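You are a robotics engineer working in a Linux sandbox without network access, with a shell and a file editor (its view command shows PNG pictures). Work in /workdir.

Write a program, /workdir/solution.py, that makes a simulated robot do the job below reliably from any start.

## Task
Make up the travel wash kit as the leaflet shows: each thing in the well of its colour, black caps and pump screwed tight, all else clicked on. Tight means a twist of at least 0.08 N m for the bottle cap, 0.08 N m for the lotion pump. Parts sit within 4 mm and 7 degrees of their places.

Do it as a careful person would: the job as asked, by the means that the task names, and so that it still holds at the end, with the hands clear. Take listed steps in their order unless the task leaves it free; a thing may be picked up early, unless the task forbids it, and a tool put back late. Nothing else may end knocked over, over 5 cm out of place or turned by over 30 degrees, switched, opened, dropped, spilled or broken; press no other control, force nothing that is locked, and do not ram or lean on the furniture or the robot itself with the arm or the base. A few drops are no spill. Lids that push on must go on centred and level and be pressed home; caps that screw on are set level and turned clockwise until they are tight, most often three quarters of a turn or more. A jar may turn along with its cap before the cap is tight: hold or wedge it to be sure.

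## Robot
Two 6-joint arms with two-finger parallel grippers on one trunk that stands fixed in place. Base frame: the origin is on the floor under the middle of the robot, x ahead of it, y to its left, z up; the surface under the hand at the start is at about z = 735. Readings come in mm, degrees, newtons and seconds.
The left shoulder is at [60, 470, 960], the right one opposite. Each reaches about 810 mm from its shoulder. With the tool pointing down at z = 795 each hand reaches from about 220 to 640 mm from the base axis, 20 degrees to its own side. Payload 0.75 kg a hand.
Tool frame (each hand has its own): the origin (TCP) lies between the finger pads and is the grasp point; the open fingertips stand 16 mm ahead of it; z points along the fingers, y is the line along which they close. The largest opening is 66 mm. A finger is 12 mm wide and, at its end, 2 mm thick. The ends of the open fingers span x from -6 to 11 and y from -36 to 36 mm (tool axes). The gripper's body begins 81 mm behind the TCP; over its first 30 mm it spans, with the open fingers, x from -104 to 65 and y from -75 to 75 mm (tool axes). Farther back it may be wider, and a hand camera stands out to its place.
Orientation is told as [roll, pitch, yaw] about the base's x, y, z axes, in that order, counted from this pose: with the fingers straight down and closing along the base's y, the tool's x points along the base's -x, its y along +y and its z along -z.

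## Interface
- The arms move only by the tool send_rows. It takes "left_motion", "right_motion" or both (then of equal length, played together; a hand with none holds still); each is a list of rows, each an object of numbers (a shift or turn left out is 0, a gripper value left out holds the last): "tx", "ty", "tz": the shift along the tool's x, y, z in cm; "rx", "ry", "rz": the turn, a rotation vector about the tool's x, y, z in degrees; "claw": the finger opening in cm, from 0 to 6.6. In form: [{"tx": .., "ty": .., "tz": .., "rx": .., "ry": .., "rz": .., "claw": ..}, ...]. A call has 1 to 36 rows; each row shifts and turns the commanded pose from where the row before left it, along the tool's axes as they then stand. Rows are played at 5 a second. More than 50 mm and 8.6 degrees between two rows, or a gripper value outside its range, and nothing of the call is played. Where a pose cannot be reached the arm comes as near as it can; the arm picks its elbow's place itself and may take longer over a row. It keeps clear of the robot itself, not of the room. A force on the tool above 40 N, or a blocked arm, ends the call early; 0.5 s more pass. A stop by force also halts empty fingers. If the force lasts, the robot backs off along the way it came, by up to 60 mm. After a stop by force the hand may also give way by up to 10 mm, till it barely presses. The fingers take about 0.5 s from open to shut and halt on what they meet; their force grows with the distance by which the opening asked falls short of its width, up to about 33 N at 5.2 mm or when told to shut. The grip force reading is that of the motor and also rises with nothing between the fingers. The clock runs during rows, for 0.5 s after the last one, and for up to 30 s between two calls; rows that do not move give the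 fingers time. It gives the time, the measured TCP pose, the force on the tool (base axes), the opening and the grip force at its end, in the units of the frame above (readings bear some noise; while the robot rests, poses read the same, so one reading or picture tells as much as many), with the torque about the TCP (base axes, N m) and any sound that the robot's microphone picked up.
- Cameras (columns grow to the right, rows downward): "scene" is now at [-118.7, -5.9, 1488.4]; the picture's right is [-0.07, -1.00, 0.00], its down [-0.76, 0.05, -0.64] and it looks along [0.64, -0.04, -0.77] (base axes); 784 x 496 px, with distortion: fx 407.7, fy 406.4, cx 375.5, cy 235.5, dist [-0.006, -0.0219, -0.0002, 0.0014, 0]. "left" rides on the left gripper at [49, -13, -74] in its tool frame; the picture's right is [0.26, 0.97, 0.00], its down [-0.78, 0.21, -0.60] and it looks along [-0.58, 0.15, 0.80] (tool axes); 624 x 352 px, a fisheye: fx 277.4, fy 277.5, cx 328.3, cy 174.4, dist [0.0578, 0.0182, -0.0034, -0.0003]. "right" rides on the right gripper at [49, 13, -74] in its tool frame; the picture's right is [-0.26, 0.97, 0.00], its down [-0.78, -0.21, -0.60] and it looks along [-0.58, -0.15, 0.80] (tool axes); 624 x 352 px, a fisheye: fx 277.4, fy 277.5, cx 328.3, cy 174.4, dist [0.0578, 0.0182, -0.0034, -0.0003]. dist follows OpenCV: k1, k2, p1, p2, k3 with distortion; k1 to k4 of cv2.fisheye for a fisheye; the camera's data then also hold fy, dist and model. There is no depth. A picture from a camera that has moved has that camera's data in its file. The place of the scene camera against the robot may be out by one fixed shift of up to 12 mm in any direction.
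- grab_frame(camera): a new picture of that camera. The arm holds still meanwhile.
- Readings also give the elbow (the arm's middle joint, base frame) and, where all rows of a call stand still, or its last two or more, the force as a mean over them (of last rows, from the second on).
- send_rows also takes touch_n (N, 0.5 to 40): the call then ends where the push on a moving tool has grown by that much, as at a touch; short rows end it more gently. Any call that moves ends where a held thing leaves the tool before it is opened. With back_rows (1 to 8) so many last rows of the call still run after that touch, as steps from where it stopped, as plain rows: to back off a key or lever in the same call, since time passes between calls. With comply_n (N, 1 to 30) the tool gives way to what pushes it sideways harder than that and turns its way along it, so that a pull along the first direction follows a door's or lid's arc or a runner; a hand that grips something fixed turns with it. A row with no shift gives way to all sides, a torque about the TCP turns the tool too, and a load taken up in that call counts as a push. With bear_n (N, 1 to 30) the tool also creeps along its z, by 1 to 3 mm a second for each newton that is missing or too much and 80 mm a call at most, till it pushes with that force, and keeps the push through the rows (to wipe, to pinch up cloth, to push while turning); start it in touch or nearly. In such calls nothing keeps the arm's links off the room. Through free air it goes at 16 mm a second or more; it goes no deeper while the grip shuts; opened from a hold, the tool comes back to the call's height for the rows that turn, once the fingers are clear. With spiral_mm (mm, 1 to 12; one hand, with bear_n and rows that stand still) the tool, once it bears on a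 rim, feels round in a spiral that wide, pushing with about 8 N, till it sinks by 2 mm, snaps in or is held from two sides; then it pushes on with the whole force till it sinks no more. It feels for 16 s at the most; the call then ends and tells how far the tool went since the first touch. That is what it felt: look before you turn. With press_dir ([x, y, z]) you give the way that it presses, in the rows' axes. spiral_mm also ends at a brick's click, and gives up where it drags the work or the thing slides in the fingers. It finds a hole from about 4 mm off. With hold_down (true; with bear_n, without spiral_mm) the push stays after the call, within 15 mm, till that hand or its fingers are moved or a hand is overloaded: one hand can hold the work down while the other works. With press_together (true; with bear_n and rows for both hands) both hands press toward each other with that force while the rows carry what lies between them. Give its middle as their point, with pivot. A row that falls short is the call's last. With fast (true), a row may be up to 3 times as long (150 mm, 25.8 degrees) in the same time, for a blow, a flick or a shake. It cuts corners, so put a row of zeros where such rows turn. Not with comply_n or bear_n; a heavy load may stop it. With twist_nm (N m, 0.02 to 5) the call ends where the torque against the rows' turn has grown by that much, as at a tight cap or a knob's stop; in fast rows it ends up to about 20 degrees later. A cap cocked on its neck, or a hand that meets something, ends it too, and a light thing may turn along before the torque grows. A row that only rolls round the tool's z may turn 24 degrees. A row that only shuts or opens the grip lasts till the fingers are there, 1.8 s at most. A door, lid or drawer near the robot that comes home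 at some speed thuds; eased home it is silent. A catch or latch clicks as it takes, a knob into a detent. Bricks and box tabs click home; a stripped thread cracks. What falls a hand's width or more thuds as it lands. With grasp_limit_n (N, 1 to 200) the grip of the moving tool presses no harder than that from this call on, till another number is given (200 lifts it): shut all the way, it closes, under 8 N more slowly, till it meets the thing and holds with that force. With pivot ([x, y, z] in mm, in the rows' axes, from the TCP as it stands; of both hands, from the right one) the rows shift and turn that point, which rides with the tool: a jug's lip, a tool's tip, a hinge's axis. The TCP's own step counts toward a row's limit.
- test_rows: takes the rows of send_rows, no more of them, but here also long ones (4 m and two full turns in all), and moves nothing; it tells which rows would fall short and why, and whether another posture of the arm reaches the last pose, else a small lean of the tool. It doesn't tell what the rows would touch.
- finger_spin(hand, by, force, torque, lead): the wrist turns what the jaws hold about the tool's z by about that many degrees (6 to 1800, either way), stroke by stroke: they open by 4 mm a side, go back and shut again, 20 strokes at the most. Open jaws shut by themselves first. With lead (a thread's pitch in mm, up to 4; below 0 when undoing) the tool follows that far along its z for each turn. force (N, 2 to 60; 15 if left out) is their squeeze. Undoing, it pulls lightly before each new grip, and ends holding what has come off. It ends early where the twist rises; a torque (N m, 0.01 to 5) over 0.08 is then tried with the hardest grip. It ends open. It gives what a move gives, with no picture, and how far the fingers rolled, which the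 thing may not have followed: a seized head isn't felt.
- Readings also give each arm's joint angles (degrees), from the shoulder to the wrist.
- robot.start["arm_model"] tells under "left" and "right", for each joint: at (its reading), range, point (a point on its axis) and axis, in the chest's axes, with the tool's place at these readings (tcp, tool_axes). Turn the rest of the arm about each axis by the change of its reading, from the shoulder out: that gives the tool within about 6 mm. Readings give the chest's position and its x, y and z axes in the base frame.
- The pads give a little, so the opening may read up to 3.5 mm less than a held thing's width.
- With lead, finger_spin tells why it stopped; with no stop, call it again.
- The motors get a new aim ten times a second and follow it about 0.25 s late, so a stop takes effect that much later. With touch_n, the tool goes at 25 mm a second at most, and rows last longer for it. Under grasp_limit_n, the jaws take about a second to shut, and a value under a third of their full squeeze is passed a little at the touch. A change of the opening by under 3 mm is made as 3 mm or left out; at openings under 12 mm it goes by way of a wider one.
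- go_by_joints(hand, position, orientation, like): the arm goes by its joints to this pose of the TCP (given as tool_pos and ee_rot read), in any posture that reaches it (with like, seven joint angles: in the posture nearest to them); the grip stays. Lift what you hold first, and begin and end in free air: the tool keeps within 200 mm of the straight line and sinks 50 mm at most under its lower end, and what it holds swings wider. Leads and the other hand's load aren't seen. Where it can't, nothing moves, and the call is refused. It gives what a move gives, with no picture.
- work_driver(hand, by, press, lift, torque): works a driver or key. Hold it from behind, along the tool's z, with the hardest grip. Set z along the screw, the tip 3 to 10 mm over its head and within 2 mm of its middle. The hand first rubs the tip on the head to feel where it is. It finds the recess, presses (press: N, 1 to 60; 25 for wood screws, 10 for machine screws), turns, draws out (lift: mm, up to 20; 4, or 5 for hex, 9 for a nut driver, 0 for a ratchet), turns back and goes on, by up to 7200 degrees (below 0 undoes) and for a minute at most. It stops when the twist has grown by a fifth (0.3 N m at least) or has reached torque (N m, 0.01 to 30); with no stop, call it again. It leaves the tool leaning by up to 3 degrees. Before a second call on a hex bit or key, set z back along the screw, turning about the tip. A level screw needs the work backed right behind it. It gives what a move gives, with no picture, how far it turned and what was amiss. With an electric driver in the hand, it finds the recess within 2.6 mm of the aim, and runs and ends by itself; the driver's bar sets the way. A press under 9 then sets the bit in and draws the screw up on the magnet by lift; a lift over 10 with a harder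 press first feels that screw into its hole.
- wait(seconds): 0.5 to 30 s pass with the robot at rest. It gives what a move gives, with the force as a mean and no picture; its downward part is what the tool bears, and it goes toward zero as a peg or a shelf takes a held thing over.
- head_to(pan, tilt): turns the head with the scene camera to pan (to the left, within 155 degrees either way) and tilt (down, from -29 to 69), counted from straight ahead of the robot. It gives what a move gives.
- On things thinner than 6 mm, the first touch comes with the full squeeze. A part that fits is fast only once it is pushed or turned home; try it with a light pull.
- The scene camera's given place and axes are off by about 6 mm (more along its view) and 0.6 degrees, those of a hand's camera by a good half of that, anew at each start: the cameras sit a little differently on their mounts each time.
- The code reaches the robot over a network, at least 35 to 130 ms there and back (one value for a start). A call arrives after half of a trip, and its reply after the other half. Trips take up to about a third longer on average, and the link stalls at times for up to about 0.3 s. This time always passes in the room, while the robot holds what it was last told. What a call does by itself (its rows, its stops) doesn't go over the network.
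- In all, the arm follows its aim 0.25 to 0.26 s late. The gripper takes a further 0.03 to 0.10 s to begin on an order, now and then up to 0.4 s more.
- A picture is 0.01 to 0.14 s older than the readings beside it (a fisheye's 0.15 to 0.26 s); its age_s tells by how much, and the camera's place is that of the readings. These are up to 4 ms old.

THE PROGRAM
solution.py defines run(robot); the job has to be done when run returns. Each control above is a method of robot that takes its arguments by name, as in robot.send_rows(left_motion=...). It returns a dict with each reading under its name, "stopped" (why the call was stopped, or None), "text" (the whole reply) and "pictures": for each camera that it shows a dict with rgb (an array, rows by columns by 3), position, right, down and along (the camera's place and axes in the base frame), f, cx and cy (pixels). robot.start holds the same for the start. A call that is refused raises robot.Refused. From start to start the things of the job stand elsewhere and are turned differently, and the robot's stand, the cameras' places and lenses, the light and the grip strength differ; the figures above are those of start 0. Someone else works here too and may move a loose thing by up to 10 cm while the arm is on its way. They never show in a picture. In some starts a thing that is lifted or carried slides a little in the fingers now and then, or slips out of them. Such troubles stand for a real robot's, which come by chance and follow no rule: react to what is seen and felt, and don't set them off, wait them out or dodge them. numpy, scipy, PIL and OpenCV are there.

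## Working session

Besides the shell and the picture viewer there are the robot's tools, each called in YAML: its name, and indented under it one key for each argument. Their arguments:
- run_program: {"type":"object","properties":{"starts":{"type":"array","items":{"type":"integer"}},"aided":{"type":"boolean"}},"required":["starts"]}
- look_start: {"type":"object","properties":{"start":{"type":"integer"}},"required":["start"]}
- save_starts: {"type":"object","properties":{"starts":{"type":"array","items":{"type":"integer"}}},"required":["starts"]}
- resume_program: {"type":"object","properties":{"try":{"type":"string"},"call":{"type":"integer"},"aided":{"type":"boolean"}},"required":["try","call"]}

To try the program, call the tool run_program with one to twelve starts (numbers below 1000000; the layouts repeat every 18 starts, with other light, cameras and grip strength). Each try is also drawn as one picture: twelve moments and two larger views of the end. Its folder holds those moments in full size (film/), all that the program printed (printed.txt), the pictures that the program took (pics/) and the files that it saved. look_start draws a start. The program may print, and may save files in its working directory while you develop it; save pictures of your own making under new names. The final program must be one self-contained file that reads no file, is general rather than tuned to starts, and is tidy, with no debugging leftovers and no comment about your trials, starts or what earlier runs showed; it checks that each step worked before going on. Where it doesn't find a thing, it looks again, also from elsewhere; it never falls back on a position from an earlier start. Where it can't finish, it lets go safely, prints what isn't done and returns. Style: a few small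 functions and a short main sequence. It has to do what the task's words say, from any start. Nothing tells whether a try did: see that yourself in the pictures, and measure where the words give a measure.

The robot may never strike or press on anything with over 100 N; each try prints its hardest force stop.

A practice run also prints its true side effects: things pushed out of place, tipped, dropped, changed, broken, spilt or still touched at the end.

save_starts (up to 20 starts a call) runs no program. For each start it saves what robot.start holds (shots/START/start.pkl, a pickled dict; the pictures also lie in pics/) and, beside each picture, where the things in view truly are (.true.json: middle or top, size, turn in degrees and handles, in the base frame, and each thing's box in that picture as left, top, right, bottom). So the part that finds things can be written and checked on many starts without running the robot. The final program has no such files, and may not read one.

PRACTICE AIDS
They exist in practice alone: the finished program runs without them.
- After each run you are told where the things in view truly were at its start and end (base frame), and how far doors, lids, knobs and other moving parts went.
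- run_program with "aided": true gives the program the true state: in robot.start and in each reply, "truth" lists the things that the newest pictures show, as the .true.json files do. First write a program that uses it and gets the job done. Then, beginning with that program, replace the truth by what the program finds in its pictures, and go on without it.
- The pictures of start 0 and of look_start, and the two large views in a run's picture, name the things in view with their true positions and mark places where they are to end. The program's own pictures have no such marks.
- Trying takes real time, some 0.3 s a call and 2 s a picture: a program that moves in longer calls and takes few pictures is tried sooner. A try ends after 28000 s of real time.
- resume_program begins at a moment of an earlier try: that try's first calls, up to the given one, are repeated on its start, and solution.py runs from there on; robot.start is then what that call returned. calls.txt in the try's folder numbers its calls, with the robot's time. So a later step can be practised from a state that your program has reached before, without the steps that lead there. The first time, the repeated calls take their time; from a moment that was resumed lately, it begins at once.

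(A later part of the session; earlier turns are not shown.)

```bash
cd /workdir && cat src/e_solid.py src/f_things.py
```

```text
# ---------------------------------------------------------------- shapes

class Solid:
    """A stack of rings (z, half width[, corner radius[, half depth, shift along y]]) with a bore (radius, floor z)."""

    def __init__(self, *rings, bore=None):
        self.rings = np.array([(*r, *(r[1], r[1], 0)[len(r) - 2:]) for r in rings], float)
        self.bore = bore
        self.low, self.high = self.rings[[0, -1], 0]
        self.middle, self.radius = Z * (self.low + self.high) / 2, self.rings[:, 1].max()
        inner = [(self.high, *[bore[0]] * 3, 0), (bore[1], *[bore[0]] * 3, 0)] if bore else []
        rings = np.array([(self.low, 0, 0, 0, 0), *self.rings, *inner, (bore[1] if bore else self.high, 0, 0, 0, 0)])
        z, half, corner, depth, shift = rings.T[..., None]
        a = np.radians(np.arange(3.75, 360, 7.5))
        x = (half - corner) * np.sign(np.cos(a)) + corner * np.cos(a)
        y = (depth - corner) * np.sign(np.sin(a)) + corner * np.sin(a) + shift
        self.corners = V = np.stack([x, y, z + 0 * x], -1)
        W = np.roll(V, -1, 1)
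        N = unit(np.cross(W[1:] - V[:-1], V[1:] - W[:-1]))
        around = np.stack([V[1:-1], W[1:-1], N[:-1], N[1:]], 2)
        upward = np.stack([V[1:], V[:-1], np.roll(N, 1, 1), N], 2)
        self.edges = np.vstack([around.reshape(-1, 4, 3), upward.reshape(-1, 4, 3)])

    def distance(self, points):
        """Roughly how far points lie outside; below 0 inside."""
        z = points[..., 2]
        levels = self.rings[:, 0] + 1e-4 * np.arange(len(self.rings))
        half, corner, depth, shift = (np.interp(z, levels, column) for column in self.rings.T[1:])
        dx, dy = abs(points[..., 0]) - half + corner, abs(points[..., 1] - shift) - depth + corner
        side = np.hypot(np.maximum(dx, 0), np.maximum(dy, 0)) + np.minimum(np.maximum(dx, dy), 0) - corner
        end = np.maximum(self.low - z, z - self.high)
        return np.where((side > 0) & (end > 0), np.hypot(side, end), np.maximum(side, end))

    def outline(self, eye):
        """The contours and sharp rims in sight from eye, as points, directions and outward normals."""
        a, b, n, m = self.edges.swapaxes(0, 1)
        facing = np.sum(n * (eye - a), 1) > 0, np.sum(m * (eye - a), 1) > 0
        convex = np.sum(np.cross(m, n) * (b - a), 1) > 0
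        rim = facing[0] & facing[1] & (np.sum(n * m, 1) < 0.2) & convex
        a, b, n, m = self.edges[(facing[0] != facing[1]) | rim].swapaxes(0, 1)
        counts = np.ceil(np.linalg.norm(b - a, axis=1) / 2.5).astype(int)
        index = np.repeat(np.arange(len(a)), counts)
        share = (np.arange(len(index)) - (np.cumsum(counts) - counts)[index] + 0.5) / counts[index]
        edges = np.stack([a[index] + share[:, None] * (b - a)[index], unit(b - a)[index], unit(n + m)[index]], 1)
        rays = edges[:, :1] + unit(eye - edges[:, :1]) * np.geomspace(0.8, 70, 22)[:, None]
        return edges[(self.distance(rays) > -0.25).all(1)]

    def hull(self):
        return self.corners[1:len(self.rings) + 1, ::4].reshape(-1, 3)


def cylinder(radius, height):
    return Solid((0, radius), (height, radius))


def box(half_x, half_y, low, high):
    return Solid((low, half_x, 0.5, half_y), (high, half_x, 0.5, half_y))


def bottle(neck):
    return Solid((0, 14.5, 2), (0.7, 16.2, 3.4), (2.5, 16.9, 4.2), (62, 16.9, 4.2), (64.8, 15.8, 3.2), (66, 13, 1),
                 (66, neck), (77.3, neck), (78, neck - 0.7), bore=(7.1, 60))


def jar(radius, shoulder, neck, height, bore):
    return Solid((0, radius - 1), (1, radius), (shoulder - 0.7, radius), (shoulder, radius - 0.7), (shoulder, neck),
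                 (height - 0.7, neck), (height, neck - 0.7), bore=(bore, 5))


def clearances(poses, clusters, obstacles, limit=25.0):
    """For each pose, how near the clusters of points that ride with it come to the obstacles, up to limit."""
    centres = clusters.mean(1)
    radii = 1.2 * np.linalg.norm(clusters - centres[:, None], axis=2).max(1)
    room = np.full(len(poses), limit)
    for thing in obstacles:
        local = inverse(thing.T) @ poses
        R, p = local[:, :3, :3].swapaxes(1, 2), local[:, None, :3, 3]
        near = np.flatnonzero(thing.shape.distance(p[:, 0]) - np.linalg.norm(clusters, axis=2).max() * 1.2 < room)
        i, k = np.nonzero(thing.shape.distance(centres @ R[near] + p[near]) - radii < room[near, None])
        np.minimum.at(room, near[i], thing.shape.distance(clusters[k] @ R[near[i]] + p[near[i]]).min(1))
    return room
# ---------------------------------------------------------------- the things of the kit
# A thing's frame lies at the bottom of its axis as it stands in the finished kit.

@dataclass(eq=False)
class Thing:
    name: str
    shape: Solid
    colour: str = ""
    holds: tuple = ()       # where fingers can hold it, best first: its width there, the lowest height for their tips
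    base: "Thing" = None    # what it goes on; None for a well
    level: float = 0.0      # its height on that when it is home
    fixing: str = "well"    # well, click or screw
    meets: float = 0.0      # how far above its seat the close fit begins
    rests: float = 0.0      # how far above its seat it comes to rest before it is pressed or turned
    square: bool = False
    sure_at: float = 0.85   # how well a picture has to match it
    T: np.ndarray = None
    placed: bool = False

    @property
    def middle(self):
        return apply(self.T, self.shape.middle)

    @property
    def lies(self):
        return tilt(self.T) > 45

    @property
    def alike(self):
        """The turns about its axis that make no difference."""
        return (0,) if self.shape is HEAD else (0, 180) if self.square else range(0, 360, 9)

    def rests_on(self, other):
        return self.base is not None and (self.base is other or self.base.rests_on(other))

    def distance(self, points):
        return self.shape.distance(apply(inverse(self.T), points))


NOZZLE = Solid((0, 6.2), (7.6, 7.1), (7.6, 9.5), (11.9, 9.5), (11.9, 3.6), (17, 2))
PUMP = Solid((-43, 1), (-42, 2), (0, 2), (0, 15.5), (16.3, 15.5), (16.3, 12.2), (20.6, 12.2), (20.6, 7), (37, 7))
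TUBE = cylinder(11, 64)
POT = jar(19, 23, 16.3, 31, 13.4)
HEAD = Solid((-14, 2.6), (-13, 3.4), (0, 3.4), (0, 6.5), (7, 6.5), (15, 3.4), (15, 2.6), (34, 2.6),
             (34, 4.4, 1, 5.2, -2.2), (56, 4.4, 1, 5.2, -2.2))
LEAFLET = Solid((0, 213, 0.5, 98, 96), (259, 213, 0.5, 4, 151))
STAND, HEAD_IN_STAND = box(55, 23, 0, 53), pose([29, 0, 53])


def kit():
    """The things in the order of the leaflet's steps."""
    def in_well(name, shape, colour, depth, *holds):
        return Thing(name, shape, colour, holds, level=-depth, meets=depth, square=WELLS[colour][1] > 0)

    shampoo, conditioner, lotion = (
        in_well(f"{name} bottle", bottle(neck), colour, 26, (34, 44), (2 * neck, 67))
        for name, colour, neck in (("shampoo", "green", 10.4), ("conditioner", "orange", 10.4), ("lotion", "purple", 12.2)))
    pots = [in_well(f"{name} cream pot", POT, colour, 16, (38, 17), (32.6, 23.5)) for name, colour in (("day", "yellow"), ("night", "blue"))]
    handle = in_well("toothbrush handle", jar(10, 63, 8.2, 71, 4), "teal", 26, (20, 45), (20, 52))
    balm = in_well("lip balm", cylinder(10, 62), "pink", 26, (20, 45), (20, 52))
    nozzles = [Thing("bottle nozzle", NOZZLE, "white", [(19, 8)], b, 70.2, "click", 7.8, 7.5) for b in (shampoo, conditioner)]
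    pump = Thing("lotion pump", PUMP, "pale", [(31, 3), (14, 23)], lotion, 66, "screw", 12, 7)
    caps = [Thing("bottle cap", cylinder(14, 25), "black", [(28, 10), (28, 15)], b, 66, "screw", 16.5, 7) for b in (shampoo, conditioner)]
    cover = Thing("pump cover", cylinder(15.5, 24), "purple", [(31, 10), (31, 15)], pump, 16.3, "click", 4.3, 4.3)
    lids = [Thing("pot lid", cylinder(19.5, 11), "white", [(39, 3)], pot, 23, "click", 8, 8) for pot in pots]
    head = Thing("toothbrush head", HEAD, "pale", [(13, 1.5)], handle, 71, "click", 14, 14, sure_at=0.75)
    tube = Thing("brush cover", TUBE, "teal", [(22, 30), (22, 50), (22, 12)], handle, 63, "click", 64, 8)
    return [shampoo, conditioner, lotion, *nozzles, pump, *caps, cover, *pots, handle, balm, *lids, head, tube]


def neighbours_things():
    tube, disc = Solid((0, 18), (80, 18), bore=(13, 5)), cylinder(18, 8)
    return [Thing("neighbour's", shape, colour, sure_at=0.55) for shape, colour in 3 * [(tube, "beige")] + 3 * [(disc, "grey")]]
```

```bash
cd /workdir && cat src/f_tsearch.py src/g_arm.py src/h_room.py
```

```text
# ---------------------------------------------------------------- finding things on the table

CELL = 4.0
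CROSS = np.array([0 * X, X, Y, -X, -Y])
TABLE = plane_grid((300, 540), CELL) + [500, 50, 0]


def resting_poses(thing, lying):
    """The ways in which the thing may rest with its middle over the origin."""
    shape = thing.shape
    if lying:
        return [pose((TABLE_Z + shape.radius) * Z, turn(Z, yaw) @ turn(Y, 90)) @ pose(-shape.middle)
                for yaw in range(0, 360, 15)]
    return [pose(TABLE_Z * Z + Z * HEAD_IN_STAND[2, 3] * (shape is HEAD))]


def table_slice(view, z, known):
    """The pixels of the table's cells at the height z, and whether they are in sight past the known things."""
    uv = view.pixels(TABLE + z * Z)
    seen = sample(view.clear, uv)
    for thing in known:
        points = apply(thing.T, thing.shape.hull())
        shadow = view.eye + (points - view.eye) * (view.eye[2] - z) / np.maximum(view.eye[2] - points[:, 2:], 30)
        cv2.fillConvexPoly(seen, cv2.convexHull(((shadow - TABLE[0, 0])[:, :2] / CELL + 0.5).astype(np.int32)), 0)
    return uv, seen


def match_maps(thing, poses, views, known):
    """For each pose and cell: how much of the thing's colour lies inside its shape and how little round it."""
    T, near = poses[0], plane_grid((52, 52), CELL)
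    levels = [T[2, 3]] if tilt(T) > 45 else T[2, 3] + thing.shape.high * np.array([0.15, 0.5, 0.8])
    total, weight = np.zeros((2, len(poses), *TABLE.shape[:2]), np.float32)
    for view, z in itertools.product(views, levels):
        uv, seen = table_slice(view, z, known)
        colour = sample(view.likeness[thing.colour], uv) * seen
        sharp = np.minimum(1.5 * view.focal[0] / np.linalg.norm(TABLE + z * Z - view.eye, axis=2), 1)
        for k, T in enumerate(poses):
            distance = thing.shape.distance(apply(inverse(T), near + z * Z))
            inside, ring = (w / w.sum() for w in (np.clip(0.5 - distance / CELL, 0, 1), 1.0 * (abs(distance - 7) < 4)))
            (a, a_seen), (b, b_seen) = ([cv2.filter2D(m, -1, w) for m in (colour, seen)] for w in (inside, ring))
            total[k] += sharp * a_seen * cv2.dilate(a - a_seen * b / (b_seen + 0.01), np.ones((3, 3)))
            weight[k] += sharp * a_seen ** 2
    return total / (weight + 0.15 * len(levels))


def candidates(thing, poses, views, known, region, n=5):
    """The n poses in a region of the table that match best, some way apart, and how well they do."""
    maps = match_maps(thing, poses, views, known)
    best = cv2.GaussianBlur(maps.max(0), (0, 0), 0.8) * region
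    while n and best.max() > 0.1:
        cell = np.unravel_index(best.argmax(), best.shape)
        T, match = shifted(poses[maps[:, cell[0], cell[1]].argmax()], TABLE[cell]), best[cell]
        best[np.linalg.norm(TABLE - TABLE[cell], axis=2) < 25] = 0
        if clearances(T[None], thing.shape.hull()[None], known)[0] > -8:
            n -= 1
            yield T, match


def fit_thing(thing, views, prior, spread, reaches, frame, colour=None, blockers=(), start=None):
    """Like fit, with the spread along and about the axes of frame."""
    inner = inverse(frame) @ prior

    def outline(eye):
        return placed(inner, thing.shape.outline(apply(inverse(inner), eye)))

    T, share, count = fit(views, outline, frame, spread, reaches, colour, blockers, None if start is None else start @ inverse(inner))
    return T @ inner, share, count


def fit_loose(thing, views, prior, reaches, **options):
    """Fits a thing that may have slid or turned, but stays as level as it is."""
    yaw = 3 if thing.shape is HEAD else 10 * (thing.square or tilt(prior) > 45)
    return fit_thing(thing, views, prior, (8, 8, 1.5, 0.7, 0.7, yaw), reaches, pose(apply(prior, thing.shape.middle)), **options)


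def nearest_views(views, points, n):
    return sorted(views, key=lambda v: np.linalg.norm(v.eye - points.mean(0)) / v.focal[0] / (v.sees(points).mean() ** 3 + 1e-3))[:n]


def outline_match(thing, T, views, known):
    """The pose near T that fits the edges in the best of the views, and how well it does."""
    views = nearest_views(views, apply(T, thing.shape.hull()), 3)
    if thing.shape is HEAD:
        return best_fit(fit(views, stand_outline, spun(T, yaw), (4, 4, 1, 0, 0, 4), (5, 3, 2), blockers=known) for yaw in range(-126, -53, 8))
    return best_fit(fit_loose(thing, [view], spun(T, yaw), (8, 5, 3, 2), colour=thing.colour, blockers=known)
                    for view in views for yaw in range(0, 90 if thing.square else 1, 23))


def stand_outline(eye):
    """The edges of the brush head and its stand, in the head's frame."""
    return np.vstack([HEAD.outline(eye), placed(inverse(HEAD_IN_STAND), STAND.outline(apply(HEAD_IN_STAND, eye)))])


def labels_along_y(thing, T, views):
    """T turned so that a bottle's labels are on its y faces."""
    def plainness(T):
        total = 0.0
        for view, side in itertools.product(views, (1, -1)):
            face = apply(T, [(x, side * 17, z) for x in (-5, 0, 5) for z in (39, 45, 51)])
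            facing = max(unit(view.eye - face[4]) @ T[:3, 1] * side, 0)
            total += facing ** 2 * view.sees(face) @ (sample(view.likeness[thing.colour], view.pixels(face)) - 0.4)
        return total

    return min((T, spun(T, 90)), key=plainness)


def search(thing, views, known, region, lying=False):
    """Where the views show the thing in a region of the table, apart from the known things; None if nowhere."""
    found = [(match + share * count / (count + 10), T, match, share, count)
             for rough, match in candidates(thing, resting_poses(thing, lying), views, known, region)
             for T, share, count in [outline_match(thing, rough, views, known)]]
    search.found = sorted(found, key=lambda f: -f[0])  #DBG
    score, T = max(found, key=lambda f: f[0], default=(0, None))[:2]
    return None if score < thing.sure_at else labels_along_y(thing, T, views) if thing.square else T


def search_leaflets(view, caddy):
    """The leaflet behind the caddy and the neighbour's one to the left of it."""
    board = np.pad(np.full((60, 84), 1 / 60 / 84, np.float32), 3, constant_values=-1 / 900)
    paper = view.likeness["grey"] * np.minimum(view.rgb.mean(2) / np.mean(view.grey), 1)
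    sheet, feet = plane_grid((162.5, 1100), 5.0).swapaxes(0, 1) + 150 * X, caddy[0, 3] + np.arange(40, 170, 4)
    match = np.array([cv2.matchTemplate(sample(paper, view.pixels(apply(pose([x, 0, TABLE_Z], turn(Y, -60)), sheet))), board, cv2.TM_CCORR)[0]
                      for x in feet])
    y = 5.0 * np.arange(match.shape[1]) - 877.5
    places = [np.unravel_index((match - ~where).argmax(), match.shape) for where in (abs(y - caddy[1, 3]) < 200, y > caddy[1, 3] + 450)]
    return [Thing("leaflet", LEAFLET, T=pose([feet[i], y[k], TABLE_Z], turn(Z, -90))) for i, k in places]


def has_gone(thing, view, others):
    """Whether the picture shows bare table where a part of the thing should be."""
    for share in (0.15, 0.5, 0.8):
        points = apply(thing.T, 3 * CROSS + share * thing.shape.high * Z)
        if unblocked(view, points, others).all() and sample(view.likeness["bare"], view.pixels(points)).min() > 0.6:
            return True
    return False


def looks_open(end, view):
    """Whether the end of the lying brush cover at the pose end is darker within than at its rim."""
    spokes = circle_edges(0 * X, 1)[:, :1] * np.arange(3, 10.1, 0.5)[:, None]
    green = sample(view.rgb, view.pixels(apply(end, spokes)))[..., 1]
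    print("   open?", np.percentile(green[:, :10].min(1) / green[:, 11:].max(1), [25, 50]))  #DBG
    return np.percentile(green[:, :10].min(1) / green[:, 11:].max(1), 25) < 0.75
# ---------------------------------------------------------------- one arm
# The motors' readings are off by a few degrees and the joints trail their aims by their friction.
# An Arm learns the first and allows for the second, so that its users deal in true poses only.

ERROR_SPREAD = np.array([2, 1, 1, 4, 3, 4, 0.1, 0.1, 0.3, 3, 3, 3, 0.4, 0.4, 0.4])  # joints, sag, camera mount
FRICTION = np.array([0.15, 0.41, 0.38, 0.15, 0.13, 0.15])  # degrees by which a joint trails
GIVE = np.array([0.3, 0.57, 0.3, 0.5, 0.5, 1.0])  # degrees for each N m
HOME = np.array([0, -8, 108, 0, 80, 0.0])


def rows_between(A, B):
    step = inverse(A) @ B
    n = int(max(gap(A, B) / 48, np.linalg.norm(to_rotvec(step[:3, :3])) / 8.3)) + 1
    poses = [between(A, B, k / n) for k in range(n + 1)]
    steps = [inverse(a) @ b for a, b in zip(poses, poses[1:])]
    return [dict(zip(("tx", "ty", "tz", "rx", "ry", "rz"), map(float, np.r_[s[:3, 3] / 10, to_rotvec(s[:3, :3])])))
            for s in steps]


class Arm:
    def __init__(self, robot, side):
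        self.robot, self.side = robot, side
        self.errors = np.zeros(len(ERROR_SPREAD))
        self.way = np.ones(6)  # the direction in which each joint moved last
        self.signs = np.array([-1, 1, 1, -1, 1, -1]) if side == "left" else np.ones(6)
        self.drift, self.push, self.grey = np.zeros(3), np.zeros(3), np.ones(3)
        self.take(robot.start)
        self.aim = self.read_pose
        self.nominal_mount = inverse(self.read_pose) @ picture_pose(robot.start["pictures"][side])

    def take(self, reply):
        position, rpy, angles = (reply[f"{self.side}_{key}"] for key in ("tool_pos", "ee_rot", "joint angles"))
        self.read_pose = pose(position, Rotation.from_euler("xyz", rpy, degrees=True).as_matrix() @ DOWN)
        angles = np.delete(angles, 2) * self.signs
        exact = backward(self.side, self.read_pose, angles)
        self.read = exact if abs(exact - angles).max() < 1 else angles
        self.width, self.reply = reply[f"{self.side}_grip_width"], reply

    def offsets(self, read, errors):
        sag = (weight_torques(self.side, read) - [0, 8, 4, 0, 0, 0])[[1, 2, 4]] * errors[6:9]
        return errors[:6] + [0, sag[0], sag[1], 0, sag[2], 0]

    def mount(self, errors):
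        return pose(errors[9:12]) @ nudged(self.nominal_mount, np.r_[0, 0, 0, errors[12:]])

    def camera(self, read, errors):
        return forward(self.side, read + self.offsets(read, errors)) @ self.mount(errors)

    @property
    def q(self):
        return self.read + self.offsets(self.read, self.errors)

    @property
    def tool(self):
        return forward(self.side, self.q)

    def look(self):
        view = View(self.robot.grab_frame(camera=self.side)["pictures"][self.side], self.grey)
        view.T, view.tool, view.read = self.camera(self.read, self.errors), self.tool, self.read
        hide_fingers(view, view.tool, self.width)
        return view

    def lag(self, q):
        """How far each joint comes to rest from its aim."""
        weight = weight_torques(self.side, q)
        return [0, 0.13, 0.055, 0, 0, 0] * weight + [0, 0, 0, 0, 0.28, 0] - self.way * (FRICTION + [0, 0.06 * weight[1], 0, 0, 0, 0])

    def aim_for(self, q):
        """The pose to command so that the joints come to rest at q and the fingertips push with self.push."""
        torques = joint_torques(self.side, q, self.push, apply(forward(self.side, q), FINGERTIP))
        aim = forward(self.side, q - self.offsets(q - self.errors[:6], self.errors) - self.lag(q) + GIVE * torques)
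        return shifted(aim, -self.drift)

    def rows_to(self, q):
        rows = rows_between(self.aim, self.aim_for(q))
        self.aim = self.aim_for(q)
        return rows

    def anchor(self):
        """Commands the aim outright; rows only ever change it, and stops and seeking lose track of it."""
        rpy = Rotation.from_matrix(self.aim[:3, :3] @ DOWN).as_euler("xyz", degrees=True)
        try:
            self.take(self.robot.go_by_joints(hand=self.side, position=self.aim[:3, 3].tolist(), orientation=rpy.tolist(),
                                              like=np.insert(self.read * self.signs, 2, 0).tolist()))
        except self.robot.Refused as refusal:
            print(refusal)

    def send(self, rows, **options):
        """Plays the rows; returns why they were stopped, or None."""
        for k in range(0, len(rows), 36):
            self.take(self.robot.send_rows(**{f"{self.side}_motion": rows[k:k + 36]}, **options))
            if self.reply["stopped"]:
                self.aim = self.read_pose
                return self.reply["stopped"]
        return None

    def follow(self, path, width=None, rest=1, **options):
        """Goes through the joint angles of path, one for each row, taking up a joint's slack where it turns back."""
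        rows, last = [], self.q
        for q in path:
            way = np.where(abs(q - last) > 0.02, np.sign(q - last), self.way)
            turns_back, self.way = (way != self.way)[1:3].any(), way
            rows += (self.rows_to(last) if turns_back else []) + self.rows_to(q)
            last = q
        if width is not None:
            rows[0]["claw"] = float(np.clip(width, 0, 66)) / 10
        return self.send(rows + [{}] * rest, **options)

    def line(self, target, step):
        """Joint angles along the straight line to a tool pose, in steps that grow and shrink smoothly."""
        start, path = self.tool, [self.q]
        angle = np.linalg.norm(to_rotvec(start[:3, :3].T @ target[:3, :3]))
        for share in eased(max(gap(start, target) / step, angle / 5)):
            path.append(backward(self.side, between(start, target, share), path[-1]))
            if not within_reach(path[-1]):
                raise Trouble("out of reach")
        return path[1:]

    def move(self, target, step=12.0, **options):
        return self.follow(self.line(target, step), **options)

    def advance(self, target, along, step=4.0, rest=1):
        """Goes on to target with each joint's slack kept where a motion in the direction along puts it."""
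        q = backward(self.side, target, self.q)
        if not within_reach(q):
            raise Trouble("out of reach")
        rate = q - backward(self.side, shifted(target, -unit(along)), q)
        self.way = np.where(abs(rate) > 0.002, np.sign(rate), self.way)
        aim = self.aim_for(q)
        aims = [self.aim] + [between(self.aim, aim, share) for share in eased(gap(self.aim, aim) / step)]
        self.aim = aim
        return self.send(sum(map(rows_between, aims, aims[1:]), []) + [{}] * rest)

    def glide(self, target, along, step=5.0):
        """Advances through free air, and learns from what it misses the target by."""
        if self.advance(target, along, step):
            raise Trouble("the hand met something")
        self.drift = np.clip(self.drift + 0.7 * (self.tool - target)[:3, 3], -6, 6)
        print("      glide miss", self.tool[:3, 3] - target[:3, 3], "drift", self.drift, self.way)  #DBG

    def slant(self, tool):
        """Upward and a little sideways, so that the waist too has its slack taken up on the way down."""
        return Z + 0.12 * unit(np.cross(Z, tool[:3, 3] - SHOULDER[self.side]))


class Trouble(Exception):
    """A step did not work."""


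def eased(steps):
    n = int(1.3 * steps) + 1
    s = np.arange(1, n + 1) / n
    return 0.4 * s + 0.3 * (1 - np.cos(np.pi * s))
# ---------------------------------------------------------------- room for the hand

def lattice(xs, ys, zs, step):
    lines = [np.linspace(a, b, int(abs(b - a) / step) + 2) for a, b in (xs, ys, zs)]
    return np.array([p for p in itertools.product(*lines) if any(v in (ends[0], ends[-1]) for v, ends in zip(p, lines))])


FINGER_SKIN = np.unique(np.vstack(
    [lattice(np.array([-2, 10]) + s * np.array([-17, 10]), (5 * s, 2 + 22 * s), (17 - 52 * s,) * 2, 9) for s in np.linspace(0, 1, 8)]
    + [lattice((-25, 25), (5, 34), (-44, -75), 13)]), axis=0)
BODY_SKIN = np.vstack([lattice((-30, 30), (-78, 78), (-77, -111), 13), lattice((30, 69), (-34, 34), (-64, -111), 11),
                       lattice((-108, -35), (-34, 34), (-77, -150), 15), lattice((-44, 44), (-50, 50), (-125, -235), 25)])
PARKED = {"left": np.array([25, -30, 125, 0, 85, 0.0]), "right": np.array([-10, -30, 125, 0, 85, 0.0])}
FURNITURE = [Thing("table", box(2000, 2000, 0, TABLE_Z), T=pose()), Thing("trunk", box(165, 900, 700, 840), T=pose())]
UNSEEN = Thing("what may be on the table", box(2000, 2000, 0, TABLE_Z + 95), T=pose())


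def clusters(points, depth):
    if not depth:
        return points[None]
    points, half = points[np.argsort(points[:, np.ptp(points, axis=0).argmax()])], (len(points) + 1) // 2
    return np.vstack([clusters(points[:half], depth - 1), clusters(points[-half:], depth - 1)])


@functools.cache
def hand_skin(width):
    """Clusters of points on the fingertips, and on the rest of the hand."""
    points = np.vstack([finger_points(FINGER_SKIN, width, 1), finger_points(FINGER_SKIN, width, -1), BODY_SKIN])
    return clusters(points[points[:, 2] > 0], 1), clusters(points[points[:, 2] <= 0], 6)


def hand_room(tools, width, obstacles, limit=25.0):
    """How near the hand comes to the obstacles at each of its poses; the fingertips may come closer from above."""
    tips, rest = hand_skin(round(width))
    return np.minimum(clearances(shifted(tools, 6 * Z), tips, obstacles, limit), clearances(tools, rest, obstacles, limit))


def joint_path(side, corners):
    """Joint angles for each row along straight lines between the corners."""
    fine = np.vstack([np.linspace(a, b, 12, endpoint=False) for a, b in zip(corners, corners[1:])] + [corners[-1]])
    poses = [forward(side, q) for q in fine]
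    rows = [max(gap(A, B) / 38, np.linalg.norm(to_rotvec(A[:3, :3].T @ B[:3, :3])) / 6.2, abs(a - b).max() / 7) + 1e-6
            for A, B, a, b in zip(poses, poses[1:], fine, fine[1:])]
    along = np.r_[0, np.cumsum(rows)]
    return np.column_stack([np.interp(eased(along[-1]) * along[-1], along, column) for column in fine.T])


def travel(arm, goal, obstacles, load=np.array([FINGERTIP]), width=None):
    """Goes to the joint angles goal, drawing up and back as far as needed; load is what it holds, in the tool's frame."""
    def room(path):
        tools = np.array([forward(arm.side, q) for q in path])
        return np.minimum(hand_room(tools, max(arm.width, width or 0), obstacles, 26.0), clearances(tools, load[None], obstacles, 26.0))

    def drawn_back(q, share):
        return q + share * (HOME - q) * [0, 1, 1, 1, 1, 0]

    if not within_reach(goal):
        raise Trouble("out of reach")
    needed, options = room([arm.q, goal]).min() - 1, []
    for share in (0, 0.15, 0.3, 0.5, 0.75, 1):
        path = joint_path(arm.side, [arm.q, drawn_back(arm.q, share), drawn_back(goal, share), goal])
        bulge = np.minimum(np.arange(len(path)), np.arange(len(path))[::-1])
        options.append(((room(path) - np.minimum(needed + 4 * bulge, 25)).min(), path))
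        if options[-1][0] > 0:
            break
    spare, path = max(options, key=lambda option: option[0])
    print("   travel", arm.side, "share", share, "spare", round(spare, 1), "needed", round(needed, 1), "rows", len(path))  #DBG
    arm.drift = np.zeros(3)
    if spare < -15 or arm.follow(path, width, rest=0):
        raise Trouble("no free way for the hand")
    arm.anchor()


def is_parked(arm):
    return abs(arm.q - PARKED[arm.side]).max() < 12


def park(arm, obstacles):
    if not is_parked(arm):
        travel(arm, PARKED[arm.side], obstacles, width=66)


def viewpoints(arm, point, distance, obstacles):
    """Postures from which the hand's camera looks at the point, each with its line of sight."""
    R = np.array([hand_axes(heading(point - SHOULDER[arm.side]) + yaw, lean) @ turn(Z, roll) for yaw, lean, roll
                  in itertools.product((-30, -15, 0, 15, 30), (-15, 0, 15, 30), (-55, -25, 0, 25, 55))])
    sights = R @ unit(arm.nominal_mount[:3, 2] + 0.15 * Z)
    tools = np.array(list(map(pose, point - distance * sights - R @ arm.nominal_mount[:3, 3], R)))
    q = backward(arm.side, tools)
    good = within_reach(q) & (q[:, 4] > 20) & (hand_room(tools, 66, obstacles, 40.0) > 38)
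    return list(zip(q[good], sights[good]))
```

```bash
cd /workdir && cat src/i_calib.py src/j_plan.py src/k_bench.py
```

```text
# ---------------------------------------------------------------- learning the arms' errors

def caddy_viewpoints(arm, caddy, obstacles, n=6):
    """Postures, as unlike each other as can be, from which the hand's camera sees the caddy."""
    found = [q for distance in (220, 270) for q, _ in viewpoints(arm, caddy[:3, 3], distance, obstacles)]
    weights = np.array([2, 2, 1.5, 1, 1, 0.5])
    chosen = [min(found, key=lambda q: abs(q[3]) + abs(q[5]))]
    while len(chosen) < n:
        chosen.append(max(found, key=lambda q: min(np.linalg.norm((q - c) * weights) for c in chosen)))
    return chosen[:1] + sorted(chosen[1:], key=lambda q: q[5])


def fingertip_sighting(arm, view):
    """Where the middle between the fingertips lies in the camera's frame."""
    view.clear = np.ones_like(view.clear)
    starts = [view.tool @ pose(step) for step in itertools.product((0, -5, 5), repeat=3)]
    T, share, _ = best_fit(fit([view], lambda eye: finger_edges(arm.width), view.tool, (4, 4, 4, 0.4, 0.4, 0.4),
                               (12, 8, 5, 3, 2), start=start) for start in starts)
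    print("   fingers", arm.width, apply(inverse(view.T) @ T, FINGERTIP), round(share, 2))  #DBG
    return [apply(inverse(view.T) @ T, FINGERTIP)] if share > 0.9 else []


def solve_errors(arms, sightings, fingertips, caddy):
    """Sets the arms' errors so that all sightings agree, and returns the caddy's pose."""
    n = len(ERROR_SPREAD)

    def misfits(x):
        T, out = nudged(caddy, np.r_[x[-3:-1], 0, 0, 0, x[-1]]), [x[:-3], x[-3:] / 30]
        for k, arm in enumerate(arms):
            errors = x[k * n:k * n + n] * ERROR_SPREAD
            for read, seen in sightings[arm]:
                miss = inverse(T) @ arm.camera(read, errors) @ seen
                out += [miss[:3, 3] / 0.5, to_rotvec(miss[:3, :3]) / 0.15]
            out += [(apply(arm.mount(errors), tip) - FINGERTIP) / 0.3 for tip in fingertips[arm]]
        return np.concatenate(out)

    x = least_squares(misfits, np.zeros(n * len(arms) + 3), loss="soft_l1", f_scale=3).x
    for k, arm in enumerate(arms):
        arm.errors = x[k * n:k * n + n] * ERROR_SPREAD
        print("   errors", arm.side, arm.errors, len(sightings[arm]))  #DBG
    print("   misfit", misfits(x)[2 * n + 3:].std(), abs(misfits(x)[2 * n + 3:]).max())  #DBG
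    return nudged(caddy, np.r_[x[-3:-1], 0, 0, 0, x[-1]])


def calibrate(arms, caddy, obstacles):
    """Looks at the caddy from several sides with each hand; returns its true pose."""
    sightings, fingertips = {arm: [] for arm in arms}, {arm: [] for arm in arms}
    for arm in arms:
        for q, width in zip(caddy_viewpoints(arm, caddy, obstacles), (66, 40, 66, 52, 66, 66)):
            travel(arm, q, obstacles, width=width)
            arm.send([{}])
            view = arm.look()
            fingertips[arm] += fingertip_sighting(arm, copy.copy(view))
            T, share, _ = fit_caddy(view, search_caddy(view, caddy, 50, (-6, -3, 0, 3, 6), (0.92, 0.96, 1, 1.04, 1.08)))
            print("   caddy", round(share, 2))  #DBG
            if share > 0.8:
                sightings[arm].append((view.read, inverse(view.T) @ T))
                arm.grey = caddy_grey(view, T)
        park(arm, obstacles)
        if len(sightings[arm]) < 3:
            raise Trouble(f"the {arm.side} hand's camera does not find the caddy")
    return solve_errors(arms, sightings, fingertips, caddy)
# ---------------------------------------------------------------- choosing grips

@dataclass(eq=False)
class Grip:
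    arm: Arm
    hand: np.ndarray  # the tool's pose in the thing's frame
    width: float
    opening: float
    on_flats: bool
    cost: float


def all_grips(bench, thing, spare=False):
    """The usual grips on the thing, and with spare the less good ones too."""
    leans, grips = range(-138, 139, 6) if thing.lies else range(0, 73, 6), []
    for arm, k, play in itertools.product(bench.arms, range(len(thing.holds) if spare else 1), (15, 8)[:1 + spare]):
        width, lowest = thing.holds[k]
        faces = range(0, 360, 12) if thing.shape is HEAD else range(0, 180, 10 if k else 90) if thing.square else (0,)
        for R in itertools.starmap(hand_axes, itertools.product(faces, leans)):
            hand = pose((lowest + 4.9 * abs(R[2, 0]) + 5.3 * abs(R[2, 2])) * Z - R @ FINGERTIP, R)
            grips.append(Grip(arm, hand, width, width + play, thing.square and not k, 3 * (k > 0) + 1.5 * (play < 15)))
    return grips


def posture_cost(q):
    """How awkward the arm is at these joint angles; inf if it can't work there."""
    _, _, elbow, roll, bend, spin = np.moveaxis(q, -1, 0)
    cost = (np.maximum(58 - elbow, 0) / 14) ** 2 + (np.maximum(26 - abs(bend), 0) / 8) ** 2 + (roll / 90) ** 2 + (spin / 140) ** 2
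    return np.where(within_reach(q) & (abs(bend) > 11), cost, np.inf)


def tool_costs(arm, tools, rise, width, obstacles):
    """What it costs to come to each of the tool poses along the fingers and to leave it upward; inf where that can't be."""
    series = np.stack([tools, shifted(tools, rise * Z), backed(tools, 25), backed(tools, 55)])
    cost = posture_cost(backward(arm.side, series, backward(arm.side, tools))).max(0)
    cost += (np.degrees(np.arccos(np.clip(-tools[..., 2, 2], -1, 1))) / 45) ** 2
    room = np.where(cost < 14, 25.0, -9)
    for poses in series:
        room[room > -1] = np.minimum(room[room > -1], hand_room(poses[room > -1], width, obstacles))
    return np.where(room > -1, cost + 14 * np.exp(-room / 5), np.inf)


def grip_costs(thing, grips, T, rise, obstacles):
    """For each grip that works at the thing's pose T: its cost, and the best of the poses that are alike to T."""
    alike, found = np.array([spun(T, angle) for angle in thing.alike]), {}
    for (arm, opening), some in itertools.groupby(grips, lambda grip: (grip.arm, grip.opening)):
        some = list(some)
        costs = tool_costs(arm, alike @ np.array([grip.hand for grip in some])[:, None], rise, opening, obstacles)
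        found |= {grip: (cost.min(), alike[cost.argmin()]) for grip, cost in zip(some, costs) if cost.min() < np.inf}
    return found


def cheapest(takes, puts):
    """The grip that suits both ends best: cost, grip, the thing's pose to take it by, its pose when put."""
    options = [(takes[g][0] + puts[g][0] + g.cost, g, takes[g][1], puts[g][1]) for g in takes if g in puts]
    return min(options, key=lambda option: option[0], default=(np.inf, None, None, None))


def free_spots(scene, obstacles, n=7):
    """Places on the bare table, some way apart, with the most room round them."""
    bare = sample(scene.likeness["bare"], scene.pixels(TABLE + TABLE_Z * Z)) > 0.5
    room = np.min([CELL * cv2.distanceTransform(bare.astype(np.uint8), cv2.DIST_L2, 5) + 10,
                   *(thing.distance(TABLE + (TABLE_Z + 8) * Z) for thing in obstacles if thing not in FURNITURE)], axis=0)
    worth, spots = (np.minimum(room, 70) - 0.05 * np.linalg.norm(TABLE - [370, 0, 0], axis=2)) * (room > 38), []
    while len(spots) < n and worth.max() > 0:
        spots.append(TABLE[np.unravel_index(worth.argmax(), worth.shape)])
        worth[np.linalg.norm(TABLE - spots[-1], axis=2) < 80] = 0
    return spots


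def carries(bench, thing, spare):
    """The best first carry, first straight to the seat and then by way of each stop on the table."""
    obstacles, grips = bench.obstacles(thing), all_grips(bench, thing, spare)
    takes = grip_costs(thing, grips, thing.T, 50, obstacles)
    puts = grip_costs(thing, grips, bench.seat(thing), bench.entry(thing) + 30, obstacles)
    yield *cheapest(takes, puts), True
    if takes and puts and thing.shape is not HEAD:
        best = {g for costs in (takes, puts) for g in sorted(costs, key=lambda g: costs[g][0] + g.cost)[:60]}
        lying = thing.lies and not thing.square
        ways = resting_poses(thing, True)[::2] if lying else [spun(pose(TABLE_Z * Z), yaw) for yaw in range(0, 180 if thing.square else 1, 20)]
        for spot, way in itertools.product(free_spots(bench.scene, obstacles), ways):
            rests = grip_costs(thing, [g for g in grips if g in best], shifted(way, spot), 50, obstacles)
            first, second = cheapest(takes, rests), cheapest(rests, puts)
            yield first[0] + second[0] + 2, *first[1:], False


def plan_carry(bench, thing):
    """The next carry toward the thing's seat: the grip, where the thing goes, and whether that is the seat."""
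    best = (np.inf,)
    for spare in (False, True):
        for option in carries(bench, thing, spare):
            best = min(best, option, key=lambda o: o[0])
            if option[-1] and best[0] < 7 + 2 * thing.lies:
                break
        if best[0] < 11:
            break
    if best[0] == np.inf:
        raise Trouble("no grip reaches both it and its place")
    print("  plan", thing.name, round(best[0], 1), best[1].arm.side, round(180 - tilt(best[1].hand)), "w", best[1].width, best[1].opening, round(heading(best[2][:3, 0])), round(heading(best[3][:3, 0])), best[3][:3, 3], best[4])  #DBG
    _, grip, thing.T, goal, final = best
    return grip, goal, final


def plan_grip(bench, thing):
    """The grip that holds the thing best where it is."""
    costs = grip_costs(thing, all_grips(bench, thing, True), thing.T, 0, bench.obstacles(thing))
    if not costs:
        raise Trouble("no grip reaches it")
    _, grip, thing.T, _ = cheapest(costs, costs)
    return grip


def plan_strokes(bench, thing):
    """The grip that suits turning the thing best, the spin at which a stroke begins and how far it goes."""
    spins, best = np.arange(-180, 300, 6), (0, None, 0, 0)
    for grip in all_grips(bench, thing):
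        tools = np.array([spun(pose(thing.T[:3, 3]), spin) for spin in spins]) @ grip.hand
        costs = tool_costs(grip.arm, tools, 0, grip.opening, bench.obstacles(thing))
        costs[1:][abs(np.diff(backward(grip.arm.side, tools), axis=0)).max(1) > 20] = np.inf
        for steps in range(4, 17):
            windows = np.lib.stride_tricks.sliding_window_view(costs, steps + 1)
            worth = steps / (8 + windows.mean(1) + windows.max(1))
            best = max(best, (worth.max(), grip, spins[worth.argmax() + steps], 6 * steps), key=lambda option: option[0])
    if not best[0]:
        raise Trouble("no hand has room to turn it")
    print("  strokes", best[1].arm.side, round(180 - tilt(best[1].hand)), best[2:])  #DBG
    return best[1:]
# ---------------------------------------------------------------- what is where

SURVEY_SPOTS = [(600, 330), (350, 330), (330, 80), (330, -80), (350, -330), (600, -330)]


def levelled(caddy):
    return pose([*caddy[:2, 3], TABLE_Z + CADDY_HEIGHT], turn(Z, heading(caddy[:3, 0])))


def is_found(fitted):
    return fitted[1] > 0.55 and fitted[2] > 15


class Bench:
    def __init__(self, robot):
        self.robot = robot
        self.arms = [Arm(robot, side) for side in ("left", "right")]
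        self.caddy, self.stand = Thing("caddy", box(*CADDY_HALF, -CADDY_HEIGHT, 0)), Thing("stand", STAND)
        self.things, self.strangers, self.fixtures = kit(), neighbours_things(), []
        self.scene = self.ours = self.theirs = self.hold = None

    def obstacles(self, *but):
        return [t for t in [*FURNITURE, self.caddy, self.stand, *self.fixtures, *self.strangers, *self.things]
                if t.T is not None and t not in but]

    def blockers(self, *but):
        return self.obstacles(*FURNITURE, *but)

    def clear_way(self, arm=None):
        """Parks all arms but this one."""
        for other in self.arms:
            if other is not arm:
                park(other, self.obstacles())

    def seat(self, thing):
        if not thing.base:
            return self.caddy.T @ pose([*WELLS[thing.colour][:2], thing.level])
        T = thing.base.T @ pose(thing.level * Z)
        return spun(T, heading((inverse(T) @ self.caddy.T)[:3, 0]))

    def entry(self, thing):
        """How far above its seat the thing meets what is there."""
        seat = self.seat(thing)[:3, 3]
        tops = [apply(t.T, t.shape.high * Z) for t in self.things if t.placed]
        return max([self.caddy.T[2, 3]] + [top[2] for top in tops if np.linalg.norm(top[:2] - seat[:2]) < 15]) - seat[2] - thing.shape.low

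    def scene_picture(self, grey=(1, 1, 1)):
        self.clear_way()
        return View(self.robot.grab_frame(camera="scene")["pictures"]["scene"], grey)

    def look_at(self, point, distance, sights, extra=()):
        """A picture of the point from the hand that can look at it most nearly along one of the lines of sight."""
        obstacles = self.obstacles() + list(extra)
        options = [(min(np.linalg.norm(sight - unit(wanted)) for wanted in sights) + 0.1 * is_parked(arm)
                    + 0.05 * posture_cost(q), arm, q)
                   for arm in self.arms for q, sight in viewpoints(arm, point, distance, obstacles)]
        if not options:
            return self.look_at(point, distance + 50, sights, extra) if distance < 450 else self.scene
        _, arm, q = min(options, key=lambda option: option[0])
        self.clear_way(arm)
        travel(arm, q, obstacles, width=66)
        arm.send([{}])
        return arm.look()

    def find_caddy(self):
        """Turns the head until it has the caddy in sight; returns the picture and the caddy's pose in it."""
        for pan in (0, 20, -20):
            self.robot.head_to(pan=pan, tilt=48)
            view = self.scene_picture()
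            guess = search_caddy(view, levelled(spun(pose(480 * X), -90)), 260, range(-20, 21, 4), (1,))
            seen, share, _ = fit_caddy(view, guess, (8, 8, 8, 0.6, 0.6, 3), (4, 3, 2, 2))
            print("   scene caddy", seen[:3, 3], round(share, 2))  #DBG
            if share > 0.6:
                return view, seen
        raise Trouble("the caddy is not in sight")

    def set_up(self):
        """Finds the caddy and what is fixed round it, and brings the cameras and both arms into one frame."""
        self.scene, seen = self.find_caddy()
        self.scene.grey = caddy_grey(self.scene, seen)
        self.caddy.T = levelled(seen)
        self.scene.T = self.caddy.T @ inverse(seen) @ self.scene.T
        own, other = search_leaflets(self.scene, self.caddy.T)
        self.fixtures = [own, other, Thing("wall", box(100, 2000, 0, 2000), T=pose([own.T[0, 3] + 295, 0, 0]))]
        step = calibrate(self.arms, self.caddy.T, self.obstacles() + [UNSEEN]) @ inverse(self.caddy.T)
        for item in [self.scene, self.caddy, *self.fixtures]:
            item.T = step @ item.T
        on_table, aside = TABLE[..., 0] > own.T[0, 3] - 335, other.T[1, 3] - TABLE[..., 1]
        self.ours, self.theirs = on_table & (aside > 170), on_table & (aside < 350)
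        self.search(self.things + self.strangers, self.hand_views([UNSEEN]))

    def hand_views(self, extra=()):
        return [self.look_at(np.array([x, y, TABLE_Z]), 300, [0.6 * X - Z], extra) for x, y in SURVEY_SPOTS]

    def search(self, things, views):
        """Looks for the things in the scene and these views, those that are least easy to mistake first."""
        views = [self.scene, *views]
        things = sorted(things, key=lambda t: ([t.shape is late for late in (HEAD, NOZZLE, PUMP, TUBE)],
                                               t in self.strangers, t.colour in ("white", "black"), -t.shape.radius))
        for thing in 2 * things:
            if thing.T is None:
                known = self.blockers(self.fixtures[-1], *[self.stand] * (thing.shape is HEAD))
                thing.T = search(thing, views, known, self.theirs if thing in self.strangers else self.ours, thing.shape in (PUMP, TUBE))
                print("   search", thing.name, *[f"{f[0]:.2f}@{f[1][0, 3]:.0f},{f[1][1, 3]:.0f}" for f in search.found[:2]], "NONE" * (thing.T is None))  #DBG
                if thing.shape is HEAD and thing.T is not None:
                    self.stand.T = thing.T @ inverse(HEAD_IN_STAND)

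    def survey(self, closely=False):
        """Follows the caddy and finds the loose things that are no longer where they were, if need be with the hands' cameras."""
        view = self.scene_picture(self.scene.grey)
        view.T, self.scene = self.scene.T, view
        self.see_caddy(view, (0, -4, 4), (4, 3, 2, 2))
        loose = [t for t in self.things if not t.placed]
        for thing in loose:
            if thing.T is not None and thing.shape is not HEAD and has_gone(thing, view, self.blockers(thing)):
                thing.T = None
        if not closely:
            self.search([t for t in loose if t.T is None], [])
        if missing := [t for t in loose if t.T is None]:
            self.search(missing, self.hand_views([UNSEEN]))

    def move_caddy(self, step):
        for thing in [self.caddy] + [t for t in self.things if t.placed]:
            thing.T = step @ thing.T

    def see_caddy(self, view, yaws=(0,), reaches=(10, 6, 4, 3, 2)):
        """Brings the caddy, and all that is in it, to where the picture shows it."""
        T, share, count = best_fit(fit_caddy(view, spun(levelled(self.caddy.T), yaw), (3, 3, 0.3, 0.1, 0.1, 1), reaches,
                                             self.blockers(self.caddy)) for yaw in yaws)
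        print("      caddy", T[:3, 3] - self.caddy.T[:3, 3], to_rotvec((T @ inverse(self.caddy.T))[:3, :3]), round(share, 2), count)  #DBG
        if share > 0.7 and count > 30:
            self.move_caddy(T @ inverse(self.caddy.T))

    def see(self, thing, view, prior, spread, frame=None, starts=()):
        """Brings the thing to where the picture shows it; spread is along and about the axes of frame."""
        fitted = best_fit(fit_thing(thing, [view], prior, spread, (8, 6, 4, 3, 2), prior if frame is None else frame,
                                    blockers=self.blockers(thing), start=start) for start in (thing.T, *starts))
        report(view, thing, prior, fitted)  #DBG
        if is_found(fitted):
            thing.T = fitted[0]
        return is_found(fitted)

    def see_stack(self, thing, view):
        """Brings a thing that is in the caddy, and those under and on it, to where the picture shows them."""
        if thing.base:
            self.see_stack(thing.base, view)
        before, seat = thing.T, self.seat(thing)
        spread = (0.3, 0.3, 0.2, 1, 1, 3 * (thing.shape is HEAD)) if thing.base else (1, 1, 0.2, 0.7, 0.7, thing.square)
        self.see(thing, view, spun(seat, heading((inverse(seat) @ thing.T)[:3, 0])), spread)
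        for other in self.things:
            if other.placed and other.rests_on(thing):
                other.T = thing.T @ inverse(before) @ other.T
```

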